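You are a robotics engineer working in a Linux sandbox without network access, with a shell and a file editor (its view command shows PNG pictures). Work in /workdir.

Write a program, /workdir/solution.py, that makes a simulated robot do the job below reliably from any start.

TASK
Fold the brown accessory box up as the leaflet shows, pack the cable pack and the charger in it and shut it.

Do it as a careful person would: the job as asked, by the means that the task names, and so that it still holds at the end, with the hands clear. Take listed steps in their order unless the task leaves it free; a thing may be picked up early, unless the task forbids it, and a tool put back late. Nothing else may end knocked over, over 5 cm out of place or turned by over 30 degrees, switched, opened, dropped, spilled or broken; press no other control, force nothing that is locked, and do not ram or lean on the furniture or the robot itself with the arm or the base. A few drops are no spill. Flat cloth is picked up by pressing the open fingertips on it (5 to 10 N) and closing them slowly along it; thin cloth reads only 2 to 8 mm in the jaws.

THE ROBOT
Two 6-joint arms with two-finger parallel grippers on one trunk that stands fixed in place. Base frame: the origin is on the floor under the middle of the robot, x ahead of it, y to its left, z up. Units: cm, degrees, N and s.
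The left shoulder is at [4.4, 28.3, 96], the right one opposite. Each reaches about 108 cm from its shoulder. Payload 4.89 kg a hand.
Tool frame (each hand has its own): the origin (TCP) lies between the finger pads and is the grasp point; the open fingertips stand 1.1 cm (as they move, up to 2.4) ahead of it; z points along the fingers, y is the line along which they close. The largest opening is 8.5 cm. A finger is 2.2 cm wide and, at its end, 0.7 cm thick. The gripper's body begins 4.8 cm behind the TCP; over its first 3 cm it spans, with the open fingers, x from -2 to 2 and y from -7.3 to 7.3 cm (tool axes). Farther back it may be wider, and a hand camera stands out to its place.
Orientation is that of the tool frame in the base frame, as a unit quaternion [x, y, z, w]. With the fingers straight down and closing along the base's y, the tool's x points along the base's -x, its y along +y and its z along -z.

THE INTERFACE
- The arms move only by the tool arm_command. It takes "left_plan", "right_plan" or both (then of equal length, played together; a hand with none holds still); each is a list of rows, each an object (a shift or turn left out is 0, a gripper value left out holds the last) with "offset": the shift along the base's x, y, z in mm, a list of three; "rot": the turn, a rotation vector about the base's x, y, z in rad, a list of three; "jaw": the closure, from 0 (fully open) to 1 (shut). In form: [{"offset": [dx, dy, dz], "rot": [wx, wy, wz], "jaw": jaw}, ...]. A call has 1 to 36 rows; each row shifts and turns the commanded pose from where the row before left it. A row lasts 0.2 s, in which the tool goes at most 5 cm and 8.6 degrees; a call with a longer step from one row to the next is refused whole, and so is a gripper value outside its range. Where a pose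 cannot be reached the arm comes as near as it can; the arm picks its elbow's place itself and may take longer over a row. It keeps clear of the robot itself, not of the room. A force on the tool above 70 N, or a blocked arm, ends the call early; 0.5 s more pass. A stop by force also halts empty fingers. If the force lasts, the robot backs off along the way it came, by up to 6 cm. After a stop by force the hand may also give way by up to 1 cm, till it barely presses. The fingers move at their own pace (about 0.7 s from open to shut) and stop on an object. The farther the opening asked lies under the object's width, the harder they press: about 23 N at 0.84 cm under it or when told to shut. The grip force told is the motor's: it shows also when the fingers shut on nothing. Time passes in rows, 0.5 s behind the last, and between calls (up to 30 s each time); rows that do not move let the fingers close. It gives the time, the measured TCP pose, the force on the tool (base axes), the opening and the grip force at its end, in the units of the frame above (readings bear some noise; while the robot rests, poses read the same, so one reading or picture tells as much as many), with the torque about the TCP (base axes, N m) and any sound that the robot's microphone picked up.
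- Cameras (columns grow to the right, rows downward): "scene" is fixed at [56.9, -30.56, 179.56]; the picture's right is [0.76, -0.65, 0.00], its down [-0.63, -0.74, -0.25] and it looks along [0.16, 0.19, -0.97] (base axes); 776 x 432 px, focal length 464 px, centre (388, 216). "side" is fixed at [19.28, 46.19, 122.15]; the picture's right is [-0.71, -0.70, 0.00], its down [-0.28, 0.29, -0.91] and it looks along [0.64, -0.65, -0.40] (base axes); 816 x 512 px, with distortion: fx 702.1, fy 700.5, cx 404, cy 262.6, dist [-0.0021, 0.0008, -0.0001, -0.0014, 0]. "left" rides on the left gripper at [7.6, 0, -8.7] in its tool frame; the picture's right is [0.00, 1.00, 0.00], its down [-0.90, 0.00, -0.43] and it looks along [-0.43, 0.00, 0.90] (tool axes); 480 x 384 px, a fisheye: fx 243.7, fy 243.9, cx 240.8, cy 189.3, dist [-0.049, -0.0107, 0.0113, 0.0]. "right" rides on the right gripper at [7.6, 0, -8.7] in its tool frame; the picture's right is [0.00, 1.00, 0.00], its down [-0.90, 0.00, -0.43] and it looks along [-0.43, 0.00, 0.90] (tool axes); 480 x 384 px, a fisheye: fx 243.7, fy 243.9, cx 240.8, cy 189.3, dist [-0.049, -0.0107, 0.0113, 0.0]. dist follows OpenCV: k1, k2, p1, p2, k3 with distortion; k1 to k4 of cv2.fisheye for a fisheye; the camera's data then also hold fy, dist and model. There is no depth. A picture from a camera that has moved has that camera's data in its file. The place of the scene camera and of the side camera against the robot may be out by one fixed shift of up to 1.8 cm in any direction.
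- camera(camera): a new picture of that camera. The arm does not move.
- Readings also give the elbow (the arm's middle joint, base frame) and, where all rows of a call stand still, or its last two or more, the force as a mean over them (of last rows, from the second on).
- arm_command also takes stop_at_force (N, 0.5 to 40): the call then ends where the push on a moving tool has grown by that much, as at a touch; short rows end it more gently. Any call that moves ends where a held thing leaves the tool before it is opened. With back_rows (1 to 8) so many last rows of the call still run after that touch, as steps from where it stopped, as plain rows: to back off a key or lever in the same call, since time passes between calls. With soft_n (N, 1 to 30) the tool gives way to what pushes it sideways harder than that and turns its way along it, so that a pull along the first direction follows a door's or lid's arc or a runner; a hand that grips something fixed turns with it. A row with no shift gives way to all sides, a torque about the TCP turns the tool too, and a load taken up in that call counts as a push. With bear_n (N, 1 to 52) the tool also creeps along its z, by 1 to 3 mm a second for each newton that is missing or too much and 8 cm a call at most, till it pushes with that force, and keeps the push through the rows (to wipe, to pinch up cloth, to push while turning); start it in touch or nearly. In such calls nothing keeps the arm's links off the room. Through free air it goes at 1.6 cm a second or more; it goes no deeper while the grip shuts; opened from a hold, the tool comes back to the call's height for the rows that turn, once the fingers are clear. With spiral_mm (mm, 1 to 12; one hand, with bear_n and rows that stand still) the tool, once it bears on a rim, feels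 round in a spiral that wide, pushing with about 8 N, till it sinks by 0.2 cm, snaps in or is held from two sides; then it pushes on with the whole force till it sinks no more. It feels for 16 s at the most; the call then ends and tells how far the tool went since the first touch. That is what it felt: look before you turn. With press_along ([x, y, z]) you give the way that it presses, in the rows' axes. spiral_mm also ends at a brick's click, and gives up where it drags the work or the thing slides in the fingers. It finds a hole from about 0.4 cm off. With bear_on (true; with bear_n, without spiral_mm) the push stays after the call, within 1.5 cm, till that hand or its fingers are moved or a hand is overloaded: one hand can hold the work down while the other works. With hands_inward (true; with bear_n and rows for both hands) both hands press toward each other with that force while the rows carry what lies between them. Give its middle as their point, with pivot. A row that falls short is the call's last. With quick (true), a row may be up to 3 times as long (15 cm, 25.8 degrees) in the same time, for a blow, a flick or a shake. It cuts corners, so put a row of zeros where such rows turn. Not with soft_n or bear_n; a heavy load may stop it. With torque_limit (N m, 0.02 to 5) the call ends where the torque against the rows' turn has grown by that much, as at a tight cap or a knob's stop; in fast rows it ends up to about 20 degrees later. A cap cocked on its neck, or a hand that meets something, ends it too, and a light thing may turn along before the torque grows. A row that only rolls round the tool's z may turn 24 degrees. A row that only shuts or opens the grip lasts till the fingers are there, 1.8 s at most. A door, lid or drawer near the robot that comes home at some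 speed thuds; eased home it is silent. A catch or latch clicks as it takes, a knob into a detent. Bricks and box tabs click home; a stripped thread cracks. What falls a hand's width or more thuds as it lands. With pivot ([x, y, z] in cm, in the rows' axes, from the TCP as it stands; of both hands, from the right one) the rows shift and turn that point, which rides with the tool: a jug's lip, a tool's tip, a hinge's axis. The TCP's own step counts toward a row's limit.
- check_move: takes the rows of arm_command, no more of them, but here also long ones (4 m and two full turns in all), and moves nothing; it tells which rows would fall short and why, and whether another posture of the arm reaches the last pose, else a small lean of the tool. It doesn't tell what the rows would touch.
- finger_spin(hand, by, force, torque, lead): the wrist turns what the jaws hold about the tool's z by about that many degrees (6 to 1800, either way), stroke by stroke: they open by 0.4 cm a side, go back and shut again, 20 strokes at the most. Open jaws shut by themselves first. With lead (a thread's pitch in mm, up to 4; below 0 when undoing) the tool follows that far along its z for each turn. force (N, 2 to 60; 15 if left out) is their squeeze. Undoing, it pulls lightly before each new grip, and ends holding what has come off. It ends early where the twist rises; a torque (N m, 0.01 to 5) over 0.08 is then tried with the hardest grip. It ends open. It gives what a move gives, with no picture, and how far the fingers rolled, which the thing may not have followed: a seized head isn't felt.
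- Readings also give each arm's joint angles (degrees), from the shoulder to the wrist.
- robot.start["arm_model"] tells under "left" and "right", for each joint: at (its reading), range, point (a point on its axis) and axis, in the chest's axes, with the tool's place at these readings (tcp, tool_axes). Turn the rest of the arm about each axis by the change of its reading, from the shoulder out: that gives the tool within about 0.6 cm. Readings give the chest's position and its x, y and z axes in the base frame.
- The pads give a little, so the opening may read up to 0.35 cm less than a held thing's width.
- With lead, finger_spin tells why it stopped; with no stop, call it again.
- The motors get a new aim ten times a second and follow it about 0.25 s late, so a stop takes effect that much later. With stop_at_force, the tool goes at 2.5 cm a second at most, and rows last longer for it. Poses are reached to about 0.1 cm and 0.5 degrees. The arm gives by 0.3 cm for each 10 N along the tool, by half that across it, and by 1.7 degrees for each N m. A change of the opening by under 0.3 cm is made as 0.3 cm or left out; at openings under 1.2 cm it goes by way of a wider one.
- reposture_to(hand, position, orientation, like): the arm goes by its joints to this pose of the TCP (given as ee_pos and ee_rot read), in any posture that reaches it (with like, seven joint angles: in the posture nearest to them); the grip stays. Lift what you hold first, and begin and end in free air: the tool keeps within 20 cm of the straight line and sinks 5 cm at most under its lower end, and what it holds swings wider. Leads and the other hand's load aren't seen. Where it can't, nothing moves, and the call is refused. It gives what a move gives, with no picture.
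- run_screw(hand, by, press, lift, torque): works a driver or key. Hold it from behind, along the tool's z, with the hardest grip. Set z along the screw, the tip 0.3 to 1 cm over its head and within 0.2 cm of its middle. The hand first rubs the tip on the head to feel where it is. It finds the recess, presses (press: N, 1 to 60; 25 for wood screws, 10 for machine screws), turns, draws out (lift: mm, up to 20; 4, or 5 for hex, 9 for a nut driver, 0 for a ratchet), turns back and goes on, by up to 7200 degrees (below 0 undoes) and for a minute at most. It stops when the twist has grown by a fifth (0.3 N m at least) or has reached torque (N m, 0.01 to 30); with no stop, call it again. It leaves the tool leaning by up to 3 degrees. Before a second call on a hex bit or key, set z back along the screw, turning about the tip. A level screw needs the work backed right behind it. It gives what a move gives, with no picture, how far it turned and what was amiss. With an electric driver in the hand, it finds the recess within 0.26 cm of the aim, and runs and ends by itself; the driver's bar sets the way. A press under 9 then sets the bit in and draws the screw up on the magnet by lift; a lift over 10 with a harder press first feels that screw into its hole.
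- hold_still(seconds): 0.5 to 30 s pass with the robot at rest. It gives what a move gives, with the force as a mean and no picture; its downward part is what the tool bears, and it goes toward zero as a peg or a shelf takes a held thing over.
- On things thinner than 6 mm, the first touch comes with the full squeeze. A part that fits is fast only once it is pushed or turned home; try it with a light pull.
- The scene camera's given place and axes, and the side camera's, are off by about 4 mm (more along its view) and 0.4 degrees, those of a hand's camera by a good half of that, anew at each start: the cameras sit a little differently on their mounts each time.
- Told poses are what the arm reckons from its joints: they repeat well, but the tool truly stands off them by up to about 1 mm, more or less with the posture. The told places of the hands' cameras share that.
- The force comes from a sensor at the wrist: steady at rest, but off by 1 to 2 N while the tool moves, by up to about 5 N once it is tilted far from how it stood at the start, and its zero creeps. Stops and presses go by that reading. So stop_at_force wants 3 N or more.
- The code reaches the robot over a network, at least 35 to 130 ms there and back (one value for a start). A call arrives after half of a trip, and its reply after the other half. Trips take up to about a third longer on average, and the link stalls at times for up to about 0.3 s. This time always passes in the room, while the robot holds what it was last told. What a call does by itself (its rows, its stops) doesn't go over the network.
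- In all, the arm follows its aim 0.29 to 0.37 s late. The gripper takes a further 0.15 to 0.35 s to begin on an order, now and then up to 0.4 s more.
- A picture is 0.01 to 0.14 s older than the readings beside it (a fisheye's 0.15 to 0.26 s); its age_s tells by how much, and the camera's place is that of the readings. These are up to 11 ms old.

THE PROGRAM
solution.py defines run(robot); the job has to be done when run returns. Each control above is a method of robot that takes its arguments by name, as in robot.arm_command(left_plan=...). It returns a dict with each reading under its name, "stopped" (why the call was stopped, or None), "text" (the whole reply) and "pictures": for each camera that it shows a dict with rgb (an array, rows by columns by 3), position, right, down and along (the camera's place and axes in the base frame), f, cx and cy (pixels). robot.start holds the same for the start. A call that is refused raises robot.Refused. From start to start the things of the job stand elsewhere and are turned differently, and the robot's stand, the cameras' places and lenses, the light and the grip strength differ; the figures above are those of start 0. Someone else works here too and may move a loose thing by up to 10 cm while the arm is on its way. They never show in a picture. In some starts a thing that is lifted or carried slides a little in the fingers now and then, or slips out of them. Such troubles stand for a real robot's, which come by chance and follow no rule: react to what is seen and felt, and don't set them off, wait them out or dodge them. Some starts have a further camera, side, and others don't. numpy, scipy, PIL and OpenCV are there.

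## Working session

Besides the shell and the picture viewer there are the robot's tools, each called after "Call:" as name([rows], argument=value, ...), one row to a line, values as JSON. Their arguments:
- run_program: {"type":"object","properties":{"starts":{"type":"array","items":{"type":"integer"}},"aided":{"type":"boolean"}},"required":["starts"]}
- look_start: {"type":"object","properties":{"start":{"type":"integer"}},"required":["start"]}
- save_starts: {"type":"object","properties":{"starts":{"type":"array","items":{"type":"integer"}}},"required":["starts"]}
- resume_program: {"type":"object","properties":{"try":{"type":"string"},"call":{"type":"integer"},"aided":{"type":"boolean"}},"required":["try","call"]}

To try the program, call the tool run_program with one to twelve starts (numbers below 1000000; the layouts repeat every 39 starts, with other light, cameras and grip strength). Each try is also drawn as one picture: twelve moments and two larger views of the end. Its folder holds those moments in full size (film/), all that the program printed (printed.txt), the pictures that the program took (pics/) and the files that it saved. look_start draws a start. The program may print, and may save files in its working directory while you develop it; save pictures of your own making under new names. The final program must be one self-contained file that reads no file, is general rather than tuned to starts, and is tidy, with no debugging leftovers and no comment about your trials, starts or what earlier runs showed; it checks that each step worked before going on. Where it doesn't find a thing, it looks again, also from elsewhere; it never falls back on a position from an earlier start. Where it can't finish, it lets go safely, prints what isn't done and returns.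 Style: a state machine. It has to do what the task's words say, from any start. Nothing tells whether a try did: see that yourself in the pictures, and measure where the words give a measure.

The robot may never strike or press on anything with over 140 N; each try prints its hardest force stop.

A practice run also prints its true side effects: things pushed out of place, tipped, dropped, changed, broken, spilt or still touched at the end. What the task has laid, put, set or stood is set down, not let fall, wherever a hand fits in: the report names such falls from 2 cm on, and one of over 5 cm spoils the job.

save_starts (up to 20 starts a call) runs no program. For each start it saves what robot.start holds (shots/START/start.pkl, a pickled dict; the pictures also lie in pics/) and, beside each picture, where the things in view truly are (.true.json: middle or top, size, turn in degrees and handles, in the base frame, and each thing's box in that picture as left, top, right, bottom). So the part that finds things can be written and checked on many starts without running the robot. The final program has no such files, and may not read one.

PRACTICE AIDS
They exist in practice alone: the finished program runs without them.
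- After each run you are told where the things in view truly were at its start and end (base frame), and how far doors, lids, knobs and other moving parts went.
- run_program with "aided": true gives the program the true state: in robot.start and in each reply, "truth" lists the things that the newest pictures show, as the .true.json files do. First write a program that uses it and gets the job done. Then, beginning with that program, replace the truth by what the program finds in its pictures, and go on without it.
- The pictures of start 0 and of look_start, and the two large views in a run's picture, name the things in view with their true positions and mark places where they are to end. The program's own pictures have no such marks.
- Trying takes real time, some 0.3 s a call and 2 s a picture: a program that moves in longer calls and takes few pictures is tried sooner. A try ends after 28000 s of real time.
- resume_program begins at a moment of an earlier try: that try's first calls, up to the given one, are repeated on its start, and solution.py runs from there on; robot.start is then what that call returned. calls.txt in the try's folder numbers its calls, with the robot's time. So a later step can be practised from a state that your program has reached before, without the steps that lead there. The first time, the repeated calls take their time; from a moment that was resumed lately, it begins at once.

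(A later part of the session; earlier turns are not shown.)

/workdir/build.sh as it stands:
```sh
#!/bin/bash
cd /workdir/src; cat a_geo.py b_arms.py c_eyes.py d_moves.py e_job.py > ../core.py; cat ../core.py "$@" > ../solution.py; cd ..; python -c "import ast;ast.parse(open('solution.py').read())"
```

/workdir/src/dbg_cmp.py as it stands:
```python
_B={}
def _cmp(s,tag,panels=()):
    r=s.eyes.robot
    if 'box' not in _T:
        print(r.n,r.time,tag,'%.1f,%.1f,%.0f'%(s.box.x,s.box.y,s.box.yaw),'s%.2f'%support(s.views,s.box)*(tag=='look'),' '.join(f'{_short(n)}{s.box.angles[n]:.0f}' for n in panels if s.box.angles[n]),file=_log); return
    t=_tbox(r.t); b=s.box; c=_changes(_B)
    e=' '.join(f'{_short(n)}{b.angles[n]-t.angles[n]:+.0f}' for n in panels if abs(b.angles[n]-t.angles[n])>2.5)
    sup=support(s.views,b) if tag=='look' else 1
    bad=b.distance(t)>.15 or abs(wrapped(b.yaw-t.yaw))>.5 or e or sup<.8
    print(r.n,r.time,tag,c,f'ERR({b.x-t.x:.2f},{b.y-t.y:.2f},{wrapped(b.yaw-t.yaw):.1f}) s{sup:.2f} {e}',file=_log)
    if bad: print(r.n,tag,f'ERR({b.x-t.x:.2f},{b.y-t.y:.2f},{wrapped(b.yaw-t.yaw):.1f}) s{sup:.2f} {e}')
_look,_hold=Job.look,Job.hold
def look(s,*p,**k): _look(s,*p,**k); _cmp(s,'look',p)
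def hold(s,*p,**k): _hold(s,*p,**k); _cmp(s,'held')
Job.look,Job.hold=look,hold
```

Call:
resume_program(try="runs/040_start0", call=271, aided=true)

```text
start 0: the program ran to its end; ended at 697 s after 38 calls; force stops 0; side effects: none; picture: runs/041_start0/film.png
truly, at the start (base frame, cm): brown accessory box middle [82.8, -26.2, 74.1], turned 173.0 degrees; cable pack middle [85.7, 13.0, 75.0], turned -83.0 degrees; brown accessory box inside top [82.8, -26.3, 74.3], turned 173.0 degrees; charger middle [70.9, 13.4, 75.1], turned 25.0 degrees; brown accessory box right back ear middle [68.7, -35.2, 74.1], turned to 0.0 degrees (shut 90.0, open 0.0); brown accessory box right lid wing middle [68.4, -45.9, 74.1], turned to 0.0 degrees (shut 90.0, open 0.0); brown accessory box right side middle [70.1, -24.5, 74.1], turned to 0.0 degrees (shut 90.0, open 0.0); brown accessory box back wall middle [81.4, -36.9, 74.1], turned to -0.0 degrees (shut 90.0, open 0.0); brown accessory box lid middle [80.1, -47.1, 74.1], turned to 0.0 degrees (shut 90.0, open 0.0); brown accessory box right front ear middle [71.5, -13.8, 74.1], turned to -0.0 degrees (shut 90.0, open 0.0); brown accessory box lid flap middle [78.8, -56.9, 74.1], turned to 0.0 degrees (shut 90.0, open 0.0); brown accessory box front wall middle [84.2, -15.4, 74.1], turned to -0.0 degrees (shut 90.0, open 0.0); brown accessory box left lid wing middle [91.7, -49.0, 74.1], turned to 0.0 degrees (shut 90.0, open 0.0); brown accessory box wall top middle [84.6, -12.5, 74.1], turned to -0.0 degrees (shut 90.0, open 0.0); brown accessory box left back ear middle [94.1, -38.5, 74.1], turned to 0.0 degrees (shut 90.0, open 0.0)
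truly, at the end (base frame, cm): brown accessory box middle [74.3, -6.5, 74.1], turned 180.0 degrees; cable pack middle [71.6, -7.0, 75.3], turned 180.0 degrees; brown accessory box inside top [74.3, -6.6, 74.3], turned 180.0 degrees; charger middle [78.6, -6.8, 75.4], turned 90.0 degrees; brown accessory box wall top middle [74.3, 1.4, 79.5], turned to 89.1 degrees (shut 90.0, open 0.0); brown accessory box lid flap middle [74.3, 0.5, 77.3], turned to 87.5 degrees (shut 90.0, open 0.0); brown accessory box lid middle [74.3, -7.2, 79.5], turned to 92.2 degrees (shut 90.0, open 0.0); brown accessory box back wall middle [74.3, -14.7, 76.8], turned to 87.6 degrees (shut 90.0, open 0.0); brown accessory box front wall middle [74.3, 1.7, 76.8], turned to 89.5 degrees (shut 90.0, open 0.0); brown accessory box inner wall middle [74.3, 1.0, 76.9], turned to 90.2 degrees (shut 90.0, open 0.0); brown accessory box left front ear middle [81.6, 1.3, 76.8], turned to 89.6 degrees (shut 90.0, open 0.0); brown accessory box left back ear middle [81.5, -14.4, 76.8], turned to 89.5 degrees (shut 90.0, open 0.0); brown accessory box right back ear middle [67.0, -14.3, 76.8], turned to 89.5 degrees (shut 90.0, open 0.0); brown accessory box right front ear middle [67.1, 1.4, 76.8], turned to 89.6 degrees (shut 90.0, open 0.0); brown accessory box left lid wing middle [83.8, -6.9, 77.4], turned to 96.7 degrees (shut 90.0, open 0.0); brown accessory box left side middle [84.5, -6.5, 76.8], turned to 89.3 degrees (shut 90.0, open 0.0)
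truly, parts that move: brown accessory box right back ear turns from 90 (shut) to 0 (open) degrees: 0 at the start, -67.4 to 145.3 on the way, 89.5 at the end; brown accessory box right lid wing turns from 90 (shut) to 0 (open) degrees: 0 at the start, 0 to 165.3 on the way, 96.7 at the end; brown accessory box right side turns from 90 (shut) to 0 (open) degrees: 0 at the start, 0 to 157.5 on the way, 89.8 at the end; brown accessory box back wall turns from 90 (shut) to 0 (open) degrees: -0 at the start, -0.2 to 90.5 on the way, 87.6 at the end; brown accessory box lid turns from 90 (shut) to 0 (open) degrees: 0 at the start, -0.1 to 92.2 on the way, 92.2 at the end; brown accessory box right front ear turns from 90 (shut) to 0 (open) degrees: -0 at the start, -67.4 to 145.4 on the way, 89.6 at the end; brown accessory box lid flap turns from 90 (shut) to 0 (open) degrees: 0 at the start, 0 to 115.8 on the way, 87.5 at the end; brown accessory box front wall turns from 90 (shut) to 0 (open) degrees: -0 at the start, -0 to 90.4 on the way, 89.5 at the end
12 look ERR(0.03,0.04,-0.1) s0.76
```

```bash
cd /workdir && tail -24 runs/041_start0/log.txt | sed 's/cha=.*//' | cut -c1-150
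```

```text
14 633.4 hold/hold/hold  L(0.0,7.0,7.4) F0,0,-0 w0.0 rF1,0,0  
15 634.9 hold/hold/hold  L(0.0,7.1,6.3) F0,0,18 w0.0 rF0,1,0  
16 634.9 held  ERR(0.02,-0.05,-0.2) s1.00 
17 637.4 shut/loosen_lid/travel  lF-0,1,19 R(0.0,-31.7,10.1) F2,1,0 w3.0 flap=59 
18 638.7 shut/loosen_lid  lF0,-0,19 R(-0.0,-31.3,5.6) F1,0,1 w3.0  
19 641.0 shut/loosen_lid  lF0,-0,19 R(0.0,-29.6,2.0) F1,-0,0 w3.0  
20 642.8 shut/loosen_lid/grip  lF1,-0,18 R(0.0,-29.6,2.0) F1,-0,0 w0.3 flap=65 
21 647.3 shut/loosen_lid  lF1,-1,18 R(-0.0,-16.2,19.7) F-0,-1,3 w0.3 lid=30 flap=53 fs=89 nbe=86 
22 652.9 <module>/shut/loosen_lid  lF1,-1,18 rF0,-1,3 lid=33 flap=52 
23 655.4 shut/loosen_lid  lF0,0,19 R(0.0,-24.6,13.8) F2,1,0 w0.3 lid=20 flap=57 nbe=85 
24 657.0 shut/loosen_lid/grip  lF1,-0,19 R(0.0,-24.6,13.9) F1,1,0 w3.0 lid=15 
25 658.5 shut/loosen_lid  lF1,-0,18 R(0.0,-24.0,19.8) F1,1,0 w3.0 lid=12 
26 663.2 shut/raise_lid  lF0,0,19 R(-0.0,-35.6,4.1) F2,0,1 w2.0  
27 668.3 shut/raise_lid  lF0,-1,19 R(0.0,-9.7,18.0) F1,-1,0 w2.0 back=66 lid=30 
28 672.8 shut/raise_lid  lF0,-1,19 R(-0.0,-5.0,8.9) F-1,-2,2 w2.0 back=90 lid=49 fbe=90 nbe=90 
29 673.8 shut/tuck_lid  L(-0.2,7.2,7.2) F-0,0,-1 w0.0 rF-1,-1,2 lid=50 
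30 676.3 shut/tuck_lid  L(0.0,5.3,16.4) F-0,0,-1 w0.0 rF1,-0,3 lid=49 
31 678.2 shut/tuck_lid  L(0.0,7.0,14.1) F-0,-0,0 w0.0 rF1,-0,1 lid=50 flap=60 
32 683.7 shut/tuck_lid  L(0.0,8.1,5.6) F-1,3,0 w0.0 R(-0.0,-3.8,6.6) F2,-1,3 w2.0 back=87 lid=83 flap=95 fbe=89 nbe=89 
33 685.6 shut/tuck_lid  L(0.1,10.0,6.0) F-1,-0,-1 w0.0 R(0.0,-3.8,6.2) F1,-0,3 w2.0 lid=86 flap=92 
34 687.0 shut/tuck_lid  lF-1,0,-1 R(0.0,-3.7,5.6) F1,0,4 w2.0 back=88 lid=92 flap=88 fbe=90 nbe=90 
35 692.6 <module>/shut/tuck_lid  lF-1,-0,-1 rF1,0,4  
36 696.9 look/look/overlook/travel_both  L(2.5,10.5,21.0) F-1,-0,-1 w8.5 R(2.5,-10.5,21.0) F1,1,-0 w8.5  
38 696.9 look back=88 lid=92 flap=88 fs=89 fbe=90 nbe=90 
```

```bash
cd /workdir && ./build.sh dbg_truth.py dbg_cmp.py
```

```text
(no output)
```

Call:
run_program(starts=[42,44,64,69,73], aided=true)

```text
start 42: the program ran to its end; ended at 725 s after 315 calls; force stops 0; side effects: none; picture: runs/042_start42/film.png
truly, at the start (base frame, cm): brown accessory box middle [81.9, -26.9, 74.1], turned 169.0 degrees; cable pack middle [94.5, 10.8, 75.0], turned -136.0 degrees; brown accessory box inside top [81.9, -27.1, 74.3], turned 169.0 degrees; charger middle [77.2, 4.5, 75.1], turned -105.0 degrees; brown accessory box right lid wing middle [66.1, -45.6, 74.1], turned to 0.0 degrees (shut 90.0, open 0.0); brown accessory box right back ear middle [67.2, -34.9, 74.1], turned to 0.0 degrees (shut 90.0, open 0.0); brown accessory box right side middle [69.4, -24.3, 74.1], turned to 0.0 degrees (shut 90.0, open 0.0); brown accessory box lid middle [77.7, -47.6, 74.1], turned to 0.0 degrees (shut 90.0, open 0.0); brown accessory box back wall middle [79.8, -37.5, 74.1], turned to -0.0 degrees (shut 90.0, open 0.0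); brown accessory box lid flap middle [75.8, -57.3, 74.1], turned to 0.0 degrees (shut 90.0, open 0.0); brown accessory box right front ear middle [71.5, -13.8, 74.1], turned to -0.0 degrees (shut 90.0, open 0.0); brown accessory box inner wall middle [85.3, -10.5, 74.1], turned to -0.0 degrees (shut 90.0, open 0.0)
truly, at the end (base frame, cm): brown accessory box middle [73.9, -6.6, 74.1], turned 180.0 degrees; cable pack middle [71.2, -6.8, 75.3], turned 180.0 degrees; brown accessory box inside top [73.9, -6.7, 74.3], turned 180.0 degrees; charger middle [78.3, -6.7, 75.4], turned -90.0 degrees; brown accessory box wall top middle [73.9, 1.3, 79.5], turned to 84.3 degrees (shut 90.0, open 0.0); brown accessory box lid middle [73.9, -7.3, 79.3], turned to 93.1 degrees (shut 90.0, open 0.0); brown accessory box lid flap middle [73.9, 0.5, 77.0], turned to 86.7 degrees (shut 90.0, open 0.0); brown accessory box front wall middle [73.9, 1.6, 76.8], turned to 89.5 degrees (shut 90.0, open 0.0); brown accessory box inner wall middle [73.9, 0.9, 76.9], turned to 94.9 degrees (shut 90.0, open 0.0); brown accessory box back wall middle [73.9, -14.8, 76.8], turned to 87.7 degrees (shut 90.0, open 0.0); brown accessory box left front ear middle [81.1, 1.3, 76.8], turned to 89.6 degrees (shut 90.0, open 0.0); brown accessory box left back ear middle [81.1, -14.4, 76.8], turned to 89.5 degrees (shut 90.0, open 0.0); brown accessory box right front ear middle [66.6, 1.3, 76.8], turned to 89.6 degrees (shut 90.0, open 0.0); brown accessory box right back ear middle [66.6, -14.4, 76.8], turned to 89.5 degrees (shut 90.0, open 0.0); brown accessory box left lid wing middle [83.4, -7.0, 77.3], turned to 93.8 degrees (shut 90.0, open 0.0); brown accessory box left side middle [84.0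, -6.6, 76.8], turned to 89.7 degrees (shut 90.0, open 0.0)
truly, parts that move: brown accessory box right lid wing turns from 90 (shut) to 0 (open) degrees: 0 at the start, 0 to 162.6 on the way, 94.8 at the end; brown accessory box right back ear turns from 90 (shut) to 0 (open) degrees: 0 at the start, -65.1 to 144.4 on the way, 89.5 at the end; brown accessory box right side turns from 90 (shut) to 0 (open) degrees: 0 at the start, 0 to 156.8 on the way, 89.4 at the end; brown accessory box lid turns from 90 (shut) to 0 (open) degrees: 0 at the start, -0.1 to 93.1 on the way, 93.1 at the end; brown accessory box back wall turns from 90 (shut) to 0 (open) degrees: -0 at the start, -0.2 to 90.5 on the way, 87.7 at the end; brown accessory box lid flap turns from 90 (shut) to 0 (open) degrees: 0 at the start, 0 to 115 on the way, 86.7 at the end; brown accessory box right front ear turns from 90 (shut) to 0 (open) degrees: -0 at the start, -63.3 to 143.6 on the way, 89.6 at the end; brown accessory box inner wall turns from 90 (shut) to 0 (open) degrees: -0 at the start, -0 to 104.8 on the way, 94.9 at the end
26 look ERR(0.04,0.15,-0.0) s0.93 
40 look ERR(0.04,0.15,-0.0) s0.93 
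64 look ERR(0.06,0.16,0.2) s0.95 
78 look ERR(0.07,0.15,0.1) s0.96 
81 look ERR(0.06,0.15,0.1) s0.96 
85 held ERR(0.08,0.17,0.1) s1.00 
100 look ERR(0.06,0.14,0.1) s0.95 
104 held ERR(0.05,0.18,0.1) s1.00 
119 look ERR(0.06,0.15,0.2) s0.97 
136 look ERR(0.05,0.15,0.1) s0.97 
139 look ERR(0.06,0.16,0.1) s0.97 
143 held ERR(0.02,0.16,0.1) s1.00 
158 held ERR(0.04,0.22,-0.2) s1.00 
191 look ERR(0.05,0.16,0.1) s0.97 
194 look ERR(0.09,0.14,0.0) s0.96 
235 look ERR(0.06,0.17,0.0) s0.91 flap-3
238 look ERR(0.03,0.18,0.0) s0.98 
pack: stopped in row 7 (left hand): the held thing left the tool; the commanded pose is now the measured one
pack: stopped in row 6 (left hand): the force on the tool changed by as much as was asked; the commanded pose now lies on the row's line, as far along as the tool got
pack: stopped in row 12 (left hand): the force on the tool changed by as much as was asked; the commanded pose now lies on the row's line, as far along as the tool got
272 look ERR(0.04,0.15,-0.1) s0.97

start 44: the program ran to its end; ended at 689 s after 299 calls; force stops 0; side effects: none; picture: runs/042_start44/film.png
truly, at the start (base frame, cm): brown accessory box middle [64.1, -29.9, 74.1], turned 154.0 degrees; cable pack middle [78.0, -3.6, 75.0], turned 177.0 degrees; brown accessory box inside top [64.0, -30.0, 74.3], turned 154.0 degrees; charger middle [56.0, 8.7, 75.1], turned -85.0 degrees; brown accessory box back wall middle [59.3, -39.6, 74.1], turned to -0.0 degrees (shut 90.0, open 0.0); brown accessory box right front ear middle [57.4, -14.5, 74.1], turned to -0.0 degrees (shut 90.0, open 0.0); brown accessory box lid middle [54.7, -48.8, 74.1], turned to -0.0 degrees (shut 90.0, open 0.0); brown accessory box left back ear middle [70.8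, -45.2, 74.1], turned to 0.0 degrees (shut 90.0, open 0.0); brown accessory box left lid wing middle [65.1, -54.3, 74.1], turned to 0.0 degrees (shut 90.0, open 0.0); brown accessory box right back ear middle [47.8, -33.8, 74.1], turned to 0.0 degrees (shut 90.0, open 0.0); brown accessory box left side middle [75.6, -35.6, 74.1], turned to -0.0 degrees (shut 90.0, open 0.0); brown accessory box right lid wing middle [44.0, -43.9, 74.1], turned to 0.0 degrees (shut 90.0, open 0.0); brown accessory box inner wall middle [71.6, -14.9, 74.1], turned to -0.0 degrees (shut 90.0, open 0.0); brown accessory box lid flap middle [50.3, -57.6, 74.1], turned to 0.0 degrees (shut 90.0, open 0.0); brown accessory box wall top middle [70.2, -17.5, 74.1], turned to -0.0 degrees (shut 90.0, open 0.0); brown accessory box right side middle [52.6, -24.2, 74.1], turned to 0.0 degrees (shut 90.0, open 0.0)
truly, at the end (base frame, cm): brown accessory box middle [60.1, -6.7, 74.1], turned 180.0 degrees; cable pack middle [57.4, -6.9, 75.3], turned 180.0 degrees; brown accessory box inside top [60.1, -6.9, 74.3], turned 180.0 degrees; charger middle [64.5, -6.9, 75.4], turned -90.0 degrees; brown accessory box wall top middle [60.1, 1.2, 79.5], turned to 87.2 degrees (shut 90.0, open 0.0); brown accessory box lid middle [60.1, -7.4, 79.4], turned to 92.5 degrees (shut 90.0, open 0.0); brown accessory box lid flap middle [60.1, 0.3, 77.2], turned to 87.3 degrees (shut 90.0, open 0.0); brown accessory box front wall middle [60.1, 1.5, 76.8], turned to 89.5 degrees (shut 90.0, open 0.0); brown accessory box back wall middle [60.1, -15.0, 76.8], turned to 87.6 degrees (shut 90.0, open 0.0); brown accessory box inner wall middle [60.1, 0.8, 76.9], turned to 92.0 degrees (shut 90.0, open 0.0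); brown accessory box left front ear middle [67.3, 1.1, 76.8], turned to 89.6 degrees (shut 90.0, open 0.0); brown accessory box left back ear middle [67.3, -14.6, 76.8], turned to 89.5 degrees (shut 90.0, open 0.0); brown accessory box right front ear middle [52.8, 1.1, 76.8], turned to 89.6 degrees (shut 90.0, open 0.0); brown accessory box right back ear middle [52.8, -14.5, 76.8], turned to 89.5 degrees (shut 90.0, open 0.0); brown accessory box left lid wing middle [69.6, -7.1, 77.4], turned to 94.5 degrees (shut 90.0, open 0.0); brown accessory box left side middle [70.2, -6.7, 76.8], turned to 89.5 degrees (shut 90.0, open 0.0)
truly, parts that move: brown accessory box back wall turns from 90 (shut) to 0 (open) degrees: -0 at the start, -0 to 90.5 on the way, 87.6 at the end; brown accessory box right front ear turns from 90 (shut) to 0 (open) degrees: -0 at the start, -68.4 to 143.7 on the way, 89.6 at the end; brown accessory box lid turns from 90 (shut) to 0 (open) degrees: -0 at the start, -0 to 92.5 on the way, 92.5 at the end; brown accessory box left back ear turns from 90 (shut) to 0 (open) degrees: 0 at the start, -64.6 to 144.8 on the way, 89.5 at the end; brown accessory box left lid wing turns from 90 (shut) to 0 (open) degrees: 0 at the start, 0 to 162.2 on the way, 94.5 at the end; brown accessory box right back ear turns from 90 (shut) to 0 (open) degrees: 0 at the start, -68.3 to 144.8 on the way, 89.5 at the end; brown accessory box left side turns from 90 (shut) to 0 (open) degrees: -0 at the start, -0 to 156.7 on the way, 89.5 at the end; brown accessory box right lid wing turns from 90 (shut) to 0 (open) degrees: 0 at the start, 0 to 162.5 on the way, 94.7 at the end
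116 held ERR(0.10,0.13,-0.2) s1.00 
131 look ERR(0.09,0.06,-0.2) s0.96 fbe-3
148 look ERR(0.10,0.07,-0.2) s0.96 nbe-4
155 held ERR(0.11,0.12,-0.2) s1.00 
170 held ERR(0.10,0.18,-0.1) s1.00 
299 look ERR(-0.32,0.01,-0.2) s0.89

start 64: the program ran to its end; ended at 678 s after 289 calls; force stops 0; side effects: none; picture: runs/042_start64/film.png
truly, at the start (base frame, cm): brown accessory box middle [80.0, -24.6, 74.1], turned -171.0 degrees; cable pack middle [85.3, 15.8, 75.0], turned -141.0 degrees; brown accessory box inside top [80.1, -24.8, 74.3], turned -171.0 degrees; charger middle [97.3, 0.8, 75.1], turned -32.0 degrees; brown accessory box right side middle [67.4, -26.6, 74.1], turned to 0.0 degrees (shut 90.0, open 0.0); brown accessory box right back ear middle [69.0, -37.2, 74.1], turned to 0.0 degrees (shut 90.0, open 0.0); brown accessory box back wall middle [81.7, -35.3, 74.1], turned to -0.0 degrees (shut 90.0, open 0.0); brown accessory box right front ear middle [65.8, -15.9, 74.1], turned to -0.0 degrees (shut 90.0, open 0.0); brown accessory box right lid wing middle [71.7, -47.6, 74.1], turned to 0.0 degrees (shut 90.0, open 0.0); brown accessory box front wall middle [78.4, -13.9, 74.1], turned to -0.0 degrees (shut 90.0, open 0.0); brown accessory box lid middle [83.2, -45.5, 74.1], turned to 0.0 degrees (shut 90.0, open 0.0); brown accessory box wall top middle [78.0, -11.0, 74.1], turned to -0.0 degrees (shut 90.0, open 0.0); brown accessory box inner wall middle [77.5, -8.1, 74.1], turned to -0.0 degrees (shut 90.0, open 0.0); brown accessory box left side middle [92.7, -22.7, 74.1], turned to 0.0 degrees (shut 90.0, open 0.0); brown accessory box left back ear middle [94.3, -33.3, 74.1], turned to 0.0 degrees (shut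 90.0, open 0.0); brown accessory box lid flap middle [84.7, -55.3, 74.1], turned to 0.0 degrees (shut 90.0, open 0.0)
truly, at the end (base frame, cm): brown accessory box middle [74.3, -6.8, 74.1], turned 180.0 degrees; cable pack middle [71.7, -7.1, 75.3], turned 180.0 degrees; brown accessory box inside top [74.3, -6.9, 74.3], turned 180.0 degrees; charger middle [78.6, -7.0, 75.4], turned -90.0 degrees; brown accessory box wall top middle [74.3, 1.1, 79.5], turned to 88.8 degrees (shut 90.0, open 0.0); brown accessory box lid middle [74.3, -7.5, 79.4], turned to 93.0 degrees (shut 90.0, open 0.0); brown accessory box back wall middle [74.2, -15.0, 76.8], turned to 87.7 degrees (shut 90.0, open 0.0); brown accessory box lid flap middle [74.3, 0.3, 77.1], turned to 86.8 degrees (shut 90.0, open 0.0); brown accessory box front wall middle [74.3, 1.4, 76.8], turned to 89.5 degrees (shut 90.0, open 0.0); brown accessory box inner wall middle [74.3, 0.7, 76.9], turned to 90.4 degrees (shut 90.0, open 0.0); brown accessory box left back ear middle [81.5, -14.7, 76.8], turned to 89.5 degrees (shut 90.0, open 0.0); brown accessory box left front ear middle [81.6, 1.0, 76.8], turned to 89.6 degrees (shut 90.0, open 0.0); brown accessory box right back ear middle [67.0, -14.6, 76.8], turned to 89.5 degrees (shut 90.0, open 0.0); brown accessory box right front ear middle [67.1, 1.1, 76.8], turned to 89.6 degrees (shut 90.0, open 0.0); brown accessory box left lid wing middle [83.8, -7.2, 77.3], turned to 94.9 degrees (shut 90.0, open 0.0); brown accessory box left side middle [84.5, -6.8, 76.8], turned to 89.5 degrees (shut 90.0, open 0.0)
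truly, parts that move: brown accessory box right side turns from 90 (shut) to 0 (open) degrees: 0 at the start, 0 to 157.9 on the way, 89.3 at the end; brown accessory box right back ear turns from 90 (shut) to 0 (open) degrees: 0 at the start, -68.7 to 143.8 on the way, 89.5 at the end; brown accessory box back wall turns from 90 (shut) to 0 (open) degrees: -0 at the start, -0.2 to 90.5 on the way, 87.7 at the end; brown accessory box right front ear turns from 90 (shut) to 0 (open) degrees: -0 at the start, -68.7 to 145 on the way, 89.6 at the end; brown accessory box right lid wing turns from 90 (shut) to 0 (open) degrees: 0 at the start, 0 to 164.7 on the way, 96.1 at the end; brown accessory box front wall turns from 90 (shut) to 0 (open) degrees: -0 at the start, -0 to 90.5 on the way, 89.5 at the end; brown accessory box lid turns from 90 (shut) to 0 (open) degrees: 0 at the start, -0.1 to 93 on the way, 93 at the end; brown accessory box wall top turns from 90 (shut) to 0 (open) degrees: -0 at the start, -0 to 98 on the way, 88.8 at the end
100 look ERR(0.06,-0.03,0.0) s0.93 nbe-3
119 look ERR(0.06,-0.02,0.1) s0.95 fbe-4 nbe-4
136 look ERR(0.06,-0.03,0.1) s0.96 nbe-3
220 held ERR(-0.04,-0.16,0.1) s1.00 
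229 look ERR(0.05,-0.03,0.1) s0.98 flap-3
267 held ERR(0.04,-0.16,-0.0) s1.00

start 69: the program ran to its end; ended at 738 s after 325 calls; force stops 0; side effects: none; picture: runs/042_start69/film.png
truly, at the start (base frame, cm): brown accessory box middle [80.8, -12.1, 74.1], turned 142.0 degrees; cable pack middle [92.4, 20.6, 75.0], turned 73.0 degrees; brown accessory box inside top [80.7, -12.2, 74.3], turned 142.0 degrees; charger middle [71.8, 21.0, 75.1], turned 25.0 degrees; brown accessory box right lid wing middle [58.4, -21.8, 74.1], turned to 0.0 degrees (shut 90.0, open 0.0); brown accessory box lid flap middle [61.8, -36.6, 74.1], turned to 0.0 degrees (shut 90.0, open 0.0); brown accessory box lid middle [67.9, -28.8, 74.1], turned to -0.0 degrees (shut 90.0, open 0.0); brown accessory box right back ear middle [64.1, -12.7, 74.1], turned to 0.0 degrees (shut 90.0, open 0.0); brown accessory box back wall middle [74.2, -20.6, 74.1], turned to -0.0 degrees (shut 90.0, open 0.0); brown accessory box left lid wing middle [77.0, -36.2, 74.1], turned to 0.0 degrees (shut 90.0, open 0.0); brown accessory box right side middle [70.7, -4.2, 74.1], turned to 0.0 degrees (shut 90.0, open 0.0); brown accessory box left back ear middle [84.4, -28.4, 74.1], turned to 0.0 degrees (shut 90.0, open 0.0); brown accessory box right front ear middle [77.3, 4.3, 74.1], turned to -0.0 degrees (shut 90.0, open 0.0)
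truly, at the end (base frame, cm): brown accessory box middle [68.5, -7.2, 74.1], turned -180.0 degrees; cable pack middle [66.0, -7.4, 75.3], turned 1.0 degrees; brown accessory box inside top [68.5, -7.3, 74.3], turned -180.0 degrees; charger middle [72.9, -7.5, 75.4], turned 90.0 degrees; brown accessory box wall top middle [68.5, 0.7, 79.5], turned to 88.0 degrees (shut 90.0, open 0.0); brown accessory box lid middle [68.5, -7.9, 79.2], turned to 93.8 degrees (shut 90.0, open 0.0); brown accessory box back wall middle [68.5, -15.4, 76.8], turned to 87.7 degrees (shut 90.0, open 0.0); brown accessory box front wall middle [68.5, 1.0, 76.8], turned to 89.5 degrees (shut 90.0, open 0.0); brown accessory box inner wall middle [68.5, 0.3, 76.9], turned to 91.2 degrees (shut 90.0, open 0.0); brown accessory box lid flap middle [68.5, -0.1, 76.8], turned to 86.0 degrees (shut 90.0, open 0.0); brown accessory box left back ear middle [75.7, -15.0, 76.8], turned to 89.5 degrees (shut 90.0, open 0.0); brown accessory box left front ear middle [75.7, 0.7, 76.8], turned to 89.6 degrees (shut 90.0, open 0.0); brown accessory box right back ear middle [61.3, -15.0, 76.8], turned to 89.5 degrees (shut 90.0, open 0.0); brown accessory box right front ear middle [61.3, 0.7, 76.8], turned to 89.6 degrees (shut 90.0, open 0.0); brown accessory box left lid wing middle [78.0, -7.6, 77.2], turned to 95.3 degrees (shut 90.0, open 0.0); brown accessory box left side middle [78.7, -7.2, 76.8], turned to 89.9 degrees (shut 90.0, open 0.0)
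truly, parts that move: brown accessory box right lid wing turns from 90 (shut) to 0 (open) degrees: 0 at the start, 0 to 163.3 on the way, 95.1 at the end; brown accessory box lid flap turns from 90 (shut) to 0 (open) degrees: 0 at the start, 0 to 115 on the way, 86 at the end; brown accessory box lid turns from 90 (shut) to 0 (open) degrees: -0 at the start, -0.1 to 93.8 on the way, 93.8 at the end; brown accessory box right back ear turns from 90 (shut) to 0 (open) degrees: 0 at the start, -68.6 to 144.7 on the way, 89.5 at the end; brown accessory box back wall turns from 90 (shut) to 0 (open) degrees: -0 at the start, -0.1 to 90.5 on the way, 87.7 at the end; brown accessory box left lid wing turns from 90 (shut) to 0 (open) degrees: 0 at the start, 0 to 163.6 on the way, 95.3 at the end; brown accessory box right side turns from 90 (shut) to 0 (open) degrees: 0 at the start, 0 to 158 on the way, 89.5 at the end; brown accessory box left back ear turns from 90 (shut) to 0 (open) degrees: 0 at the start, -67.7 to 146.3 on the way, 89.5 at the end
97 held ERR(0.16,0.08,-0.3) s1.00 
fold_front: stopped in row 3 (left hand): the held thing left the tool; the commanded pose is now the measured one
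228 held ERR(0.21,0.01,-0.2) s1.00 
325 look ERR(-0.16,0.02,-0.0) s0.88

start 73: the program ran to its end; ended at 669 s after 287 calls; force stops 0; side effects: none; picture: runs/042_start73/film.png
truly, at the start (base frame, cm): brown accessory box middle [84.6, -11.8, 74.1], turned 160.0 degrees; cable pack middle [86.3, 17.2, 75.0], turned 77.0 degrees; brown accessory box inside top [84.5, -11.9, 74.3], turned 160.0 degrees; charger middle [95.9, 30.2, 75.1], turned 59.0 degrees; brown accessory box right lid wing middle [66.3, -28.0, 74.1], turned to 0.0 degrees (shut 90.0, open 0.0); brown accessory box right back ear middle [68.9, -17.6, 74.1], turned to 0.0 degrees (shut 90.0, open 0.0); brown accessory box right side middle [72.5, -7.4, 74.1], turned to 0.0 degrees (shut 90.0, open 0.0); brown accessory box right front ear middle [76.2, 2.7, 74.1], turned to -0.0 degrees (shut 90.0, open 0.0); brown accessory box lid middle [77.5, -31.6, 74.1], turned to 0.0 degrees (shut 90.0, open 0.0); brown accessory box back wall middle [81.0, -21.9, 74.1], turned to -0.0 degrees (shut 90.0, open 0.0); brown accessory box lid flap middle [74.2, -40.9, 74.1], turned to 0.0 degrees (shut 90.0, open 0.0)
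truly, at the end (base frame, cm): brown accessory box middle [73.6, -6.6, 74.1], turned 179.0 degrees; cable pack middle [71.0, -6.9, 75.3], turned 0.0 degrees; brown accessory box inside top [73.6, -6.8, 74.3], turned 179.0 degrees; charger middle [78.0, -6.9, 75.4], turned 90.0 degrees; brown accessory box wall top middle [73.7, 1.2, 79.5], turned to 89.6 degrees (shut 90.0, open 0.0); brown accessory box back wall middle [73.5, -14.9, 76.8], turned to 87.8 degrees (shut 90.0, open 0.0); brown accessory box lid middle [73.6, -7.4, 79.1], turned to 94.7 degrees (shut 90.0, open 0.0); brown accessory box front wall middle [73.7, 1.5, 76.8], turned to 89.5 degrees (shut 90.0, open 0.0); brown accessory box inner wall middle [73.7, 0.8, 76.8], turned to 89.6 degrees (shut 90.0, open 0.0); brown accessory box left back ear middle [80.8, -14.6, 76.8], turned to 89.5 degrees (shut 90.0, open 0.0); brown accessory box lid flap middle [73.7, 0.4, 76.6], turned to 85.1 degrees (shut 90.0, open 0.0); brown accessory box left front ear middle [80.9, 1.1, 76.8], turned to 89.6 degrees (shut 90.0, open 0.0); brown accessory box right back ear middle [66.3, -14.4, 76.8], turned to 89.5 degrees (shut 90.0, open 0.0); brown accessory box right front ear middle [66.4, 1.3, 76.8], turned to 89.6 degrees (shut 90.0, open 0.0); brown accessory box left lid wing middle [83.1, -7.2, 77.1], turned to 96.1 degrees (shut 90.0, open 0.0); brown accessory box left side middle [83.8, -6.7, 76.8], turned to 89.7 degrees (shut 90.0, open 0.0)
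truly, parts that move: brown accessory box right lid wing turns from 90 (shut) to 0 (open) degrees: 0 at the start, 0 to 164.6 on the way, 95.6 at the end; brown accessory box right back ear turns from 90 (shut) to 0 (open) degrees: 0 at the start, -70 to 145.1 on the way, 89.5 at the end; brown accessory box right side turns from 90 (shut) to 0 (open) degrees: 0 at the start, 0 to 158.3 on the way, 89.7 at the end; brown accessory box right front ear turns from 90 (shut) to 0 (open) degrees: -0 at the start, -70.1 to 145.3 on the way, 89.6 at the end; brown accessory box lid turns from 90 (shut) to 0 (open) degrees: 0 at the start, -0.1 to 94.7 on the way, 94.7 at the end; brown accessory box back wall turns from 90 (shut) to 0 (open) degrees: -0 at the start, -0.1 to 90.5 on the way, 87.8 at the end; brown accessory box lid flap turns from 90 (shut) to 0 (open) degrees: 0 at the start, 0 to 116.6 on the way, 85.1 at the end; brown accessory box left lid wing turns from 90 (shut) to 0 (open) degrees: 0 at the start, 0 to 165.1 on the way, 96.1 at the end
186 look ERR(0.11,0.11,-0.0) s0.97 
190 held ERR(0.17,0.01,-0.2) s1.00 
227 look ERR(0.04,0.13,-0.1) s0.94 flap-3
287 look ERR(-0.17,0.03,-0.1) s0.91
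```

```bash
cd /workdir; awk '$1>=241 && $1<=272' runs/042_start42/log.txt | sed 's/; the commanded.*//; s/ rF[-0-9,]*//' | cut -c1-175; echo; grep -B4 -A3 "stopped in row 3" runs/042_start69/log.txt | sed 's/; the commanded.*//; s/ rF[-0-9,]*//' | cut -c1-150 | tail -22; grep -c . runs/042_start69/log.txt; grep "top=" runs/042_start42/log.txt | tail -4 | cut -c1-150
```

```text
241 566.3 pack/carry/travel  L(14.0,30.1,10.0) F-0,1,0 w6.4  
242 567.9 pack/carry/lower  L(13.9,30.1,3.0) F-0,0,0 w6.4  
243 569.8 pack/carry/lower  L(13.9,30.1,0.2) F-1,1,1 w6.4  
244 572.0 pack/carry/grip  L(13.9,30.0,0.3) F-1,1,1 w4.3 cab=(87.8,23.6,75.0,-90.0,0) 
245 574.0 pack/carry  L(9.8,22.4,7.3) F-0,1,-0 w3.8 cab=(86.8,21.5,75.0,-96.0,0) stopped in row 7 (left hand): the held thing left the tool
246 576.4 <module>/let_go  L(9.7,22.3,20.0) F-1,1,-0 w3.8 R(-7.8,-28.1,20.0) F-0,-1,-0 w8.5  
247 578.8 look/look/overlook/travel_both  L(2.5,10.5,21.0) F-0,1,0 w8.5 R(2.5,-10.5,21.0) F-0,-1,-0 w8.5  
249 578.8 look cab=(86.8,21.5,75.0,-96.0,0) ERR(0.05,0.13,-0.0) s0.97 
250 582.1 carry/sight/reach_over/travel_both  L(12.9,28.2,10.0) F-1,0,0 w8.5 R(-7.8,-28.0,24.0) F-0,-0,-0 w8.5  
252 583.9 pack/carry/travel  L(12.9,28.2,10.0) F-1,0,0 w6.4  
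253 585.5 pack/carry/lower  L(12.9,28.1,3.0) F-1,0,1 w6.4 cab=(82.0,28.2,75.0,-98.0,0) 
254 587.2 pack/carry/lower  L(12.9,28.1,1.4) F-0,0,1 w6.4  
255 590.4 <module>/let_go  L(12.8,28.2,20.0) F-1,1,-1 w6.4 R(-7.8,-28.0,20.0) F-0,-0,-0 w8.5  
256 592.8 look/look/overlook/travel_both  L(2.5,10.5,21.0) F-1,1,1 w8.5 R(2.5,-10.5,21.0) F-1,-1,-0 w8.5  
258 592.8 look cab=(82.0,28.2,75.0,-98.0,0) ERR(0.04,0.14,-0.0) s0.97 
259 596.2 carry/sight/reach_over/travel_both  L(8.1,35.0,10.0) F-1,0,0 w8.5 R(-7.8,-28.0,24.0) F-0,-0,-0 w8.5  
261 598.0 pack/carry/travel  L(8.0,34.9,10.0) F-0,0,0 w6.4  
262 599.6 pack/carry/lower  L(8.1,34.9,3.0) F-0,1,0 w6.4  
263 601.6 pack/carry/lower  L(8.1,34.8,0.2) F-0,1,0 w6.4  
264 603.8 pack/carry/grip  L(8.0,34.8,0.3) F-1,0,0 w4.3 cab=(82.0,28.3,75.0,-98.0,0) 
265 607.9 pack/carry  L(-2.6,-0.4,7.3) F0,1,0 w4.3 cab=(71.2,-6.9,81.5,180.0,0) 
266 608.9 pack/carry/lower  L(-2.6,-0.4,6.3) F-0,0,-1 w4.3 cab=(71.2,-6.9,80.5,180.0,0) 
267 612.2 pack/carry/lower  L(-2.6,-0.4,1.1) F-1,1,1 w4.3 cab=(71.2,-6.9,75.3,180.0,0) 
268 614.4 let_go/grip  L(-2.7,-0.4,1.1) F-0,0,0 w5.9  
269 617.6 <module>/let_go  L(-2.6,-0.4,20.0) F0,0,-0 w5.9 R(-7.8,-28.0,20.0) F-0,-0,-1 w8.5  
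270 621.2 look/look/overlook/travel_both  L(2.5,10.5,21.0) F-1,-0,-1 w8.5 R(2.5,-10.5,21.0) F-1,-0,-1 w8.5  
272 621.2 look cab=(71.2,-6.9,75.3,180.0,0) ERR(0.04,0.15,-0.1) s0.97 

179 409.9 fold_front/roll_front/close  L(-0.0,5.8,3.4) F1,0,2 w4.8 front=89 top=84 inner=26 
180 411.6 fold_front/roll_front/close  L(-0.0,6.0,2.8) F0,-0,3 w4.3 front=90 top=94 inner=29 
181 413.8 fold_front/roll_front/close  L(0.0,6.3,2.2) F-1,-0,2 w3.8 top=97 inner=40 stopped in row 5 (left hand): the held thing left the tool
182 415.4 fold_front/roll_front/close  lF0,-3,1 R(0.1,-3.0,0.7) F-2,0,35 w0.0 front=89 top=96 inner=38 
183 417.0 fold_front/roll_front/close  L(-0.0,6.4,2.2) F-2,1,3 w3.8 top=97 inner=40 stopped in row 3 (left hand): the held thing left the tool
184 418.1 fold_front/roll_front/close  lF-0,1,1 R(0.1,-3.0,0.7) F-2,-0,36 w0.0  
185 421.6 <module>/let_go  L(0.0,6.4,20.0) F-0,-0,-0 w3.7 R(-0.3,-3.0,19.9) F-1,0,-0 w0.0 front=52 top=57 inner=21 ffe=87 nfe=87 box=(68.4,-7.2,180.0,
186 425.8 look/look/overlook/travel_both  L(2.5,10.5,21.0) F0,-0,-1 w8.5 R(2.6,-10.5,20.9) F0,0,-0 w8.5  
284
177 416.3 fold_front/roll_front/close  L(0.0,7.5,1.4) F-0,0,-0 w1.6 rF-2,-1,4 top=70 inner=105 stopped in row 5 (left hand): the held thing left the t
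181 422.8 fold_front/roll_front/close  L(-0.0,7.7,1.6) F-1,-2,1 w1.0 rF-1,-2,4 top=79 inner=102 stopped in row 4 (left hand): the held thing left the 
188 438.1 fold_front/press_tabs  L(-0.1,7.8,5.6) F-6,1,28 w0.0 rF-0,-0,32 top=84 inner=95 heard: click, click
191 444.6 look front=90 top=84 inner=95 ffe=90 nfe=90 ERR(0.05,0.16,0.1) s0.97 
```

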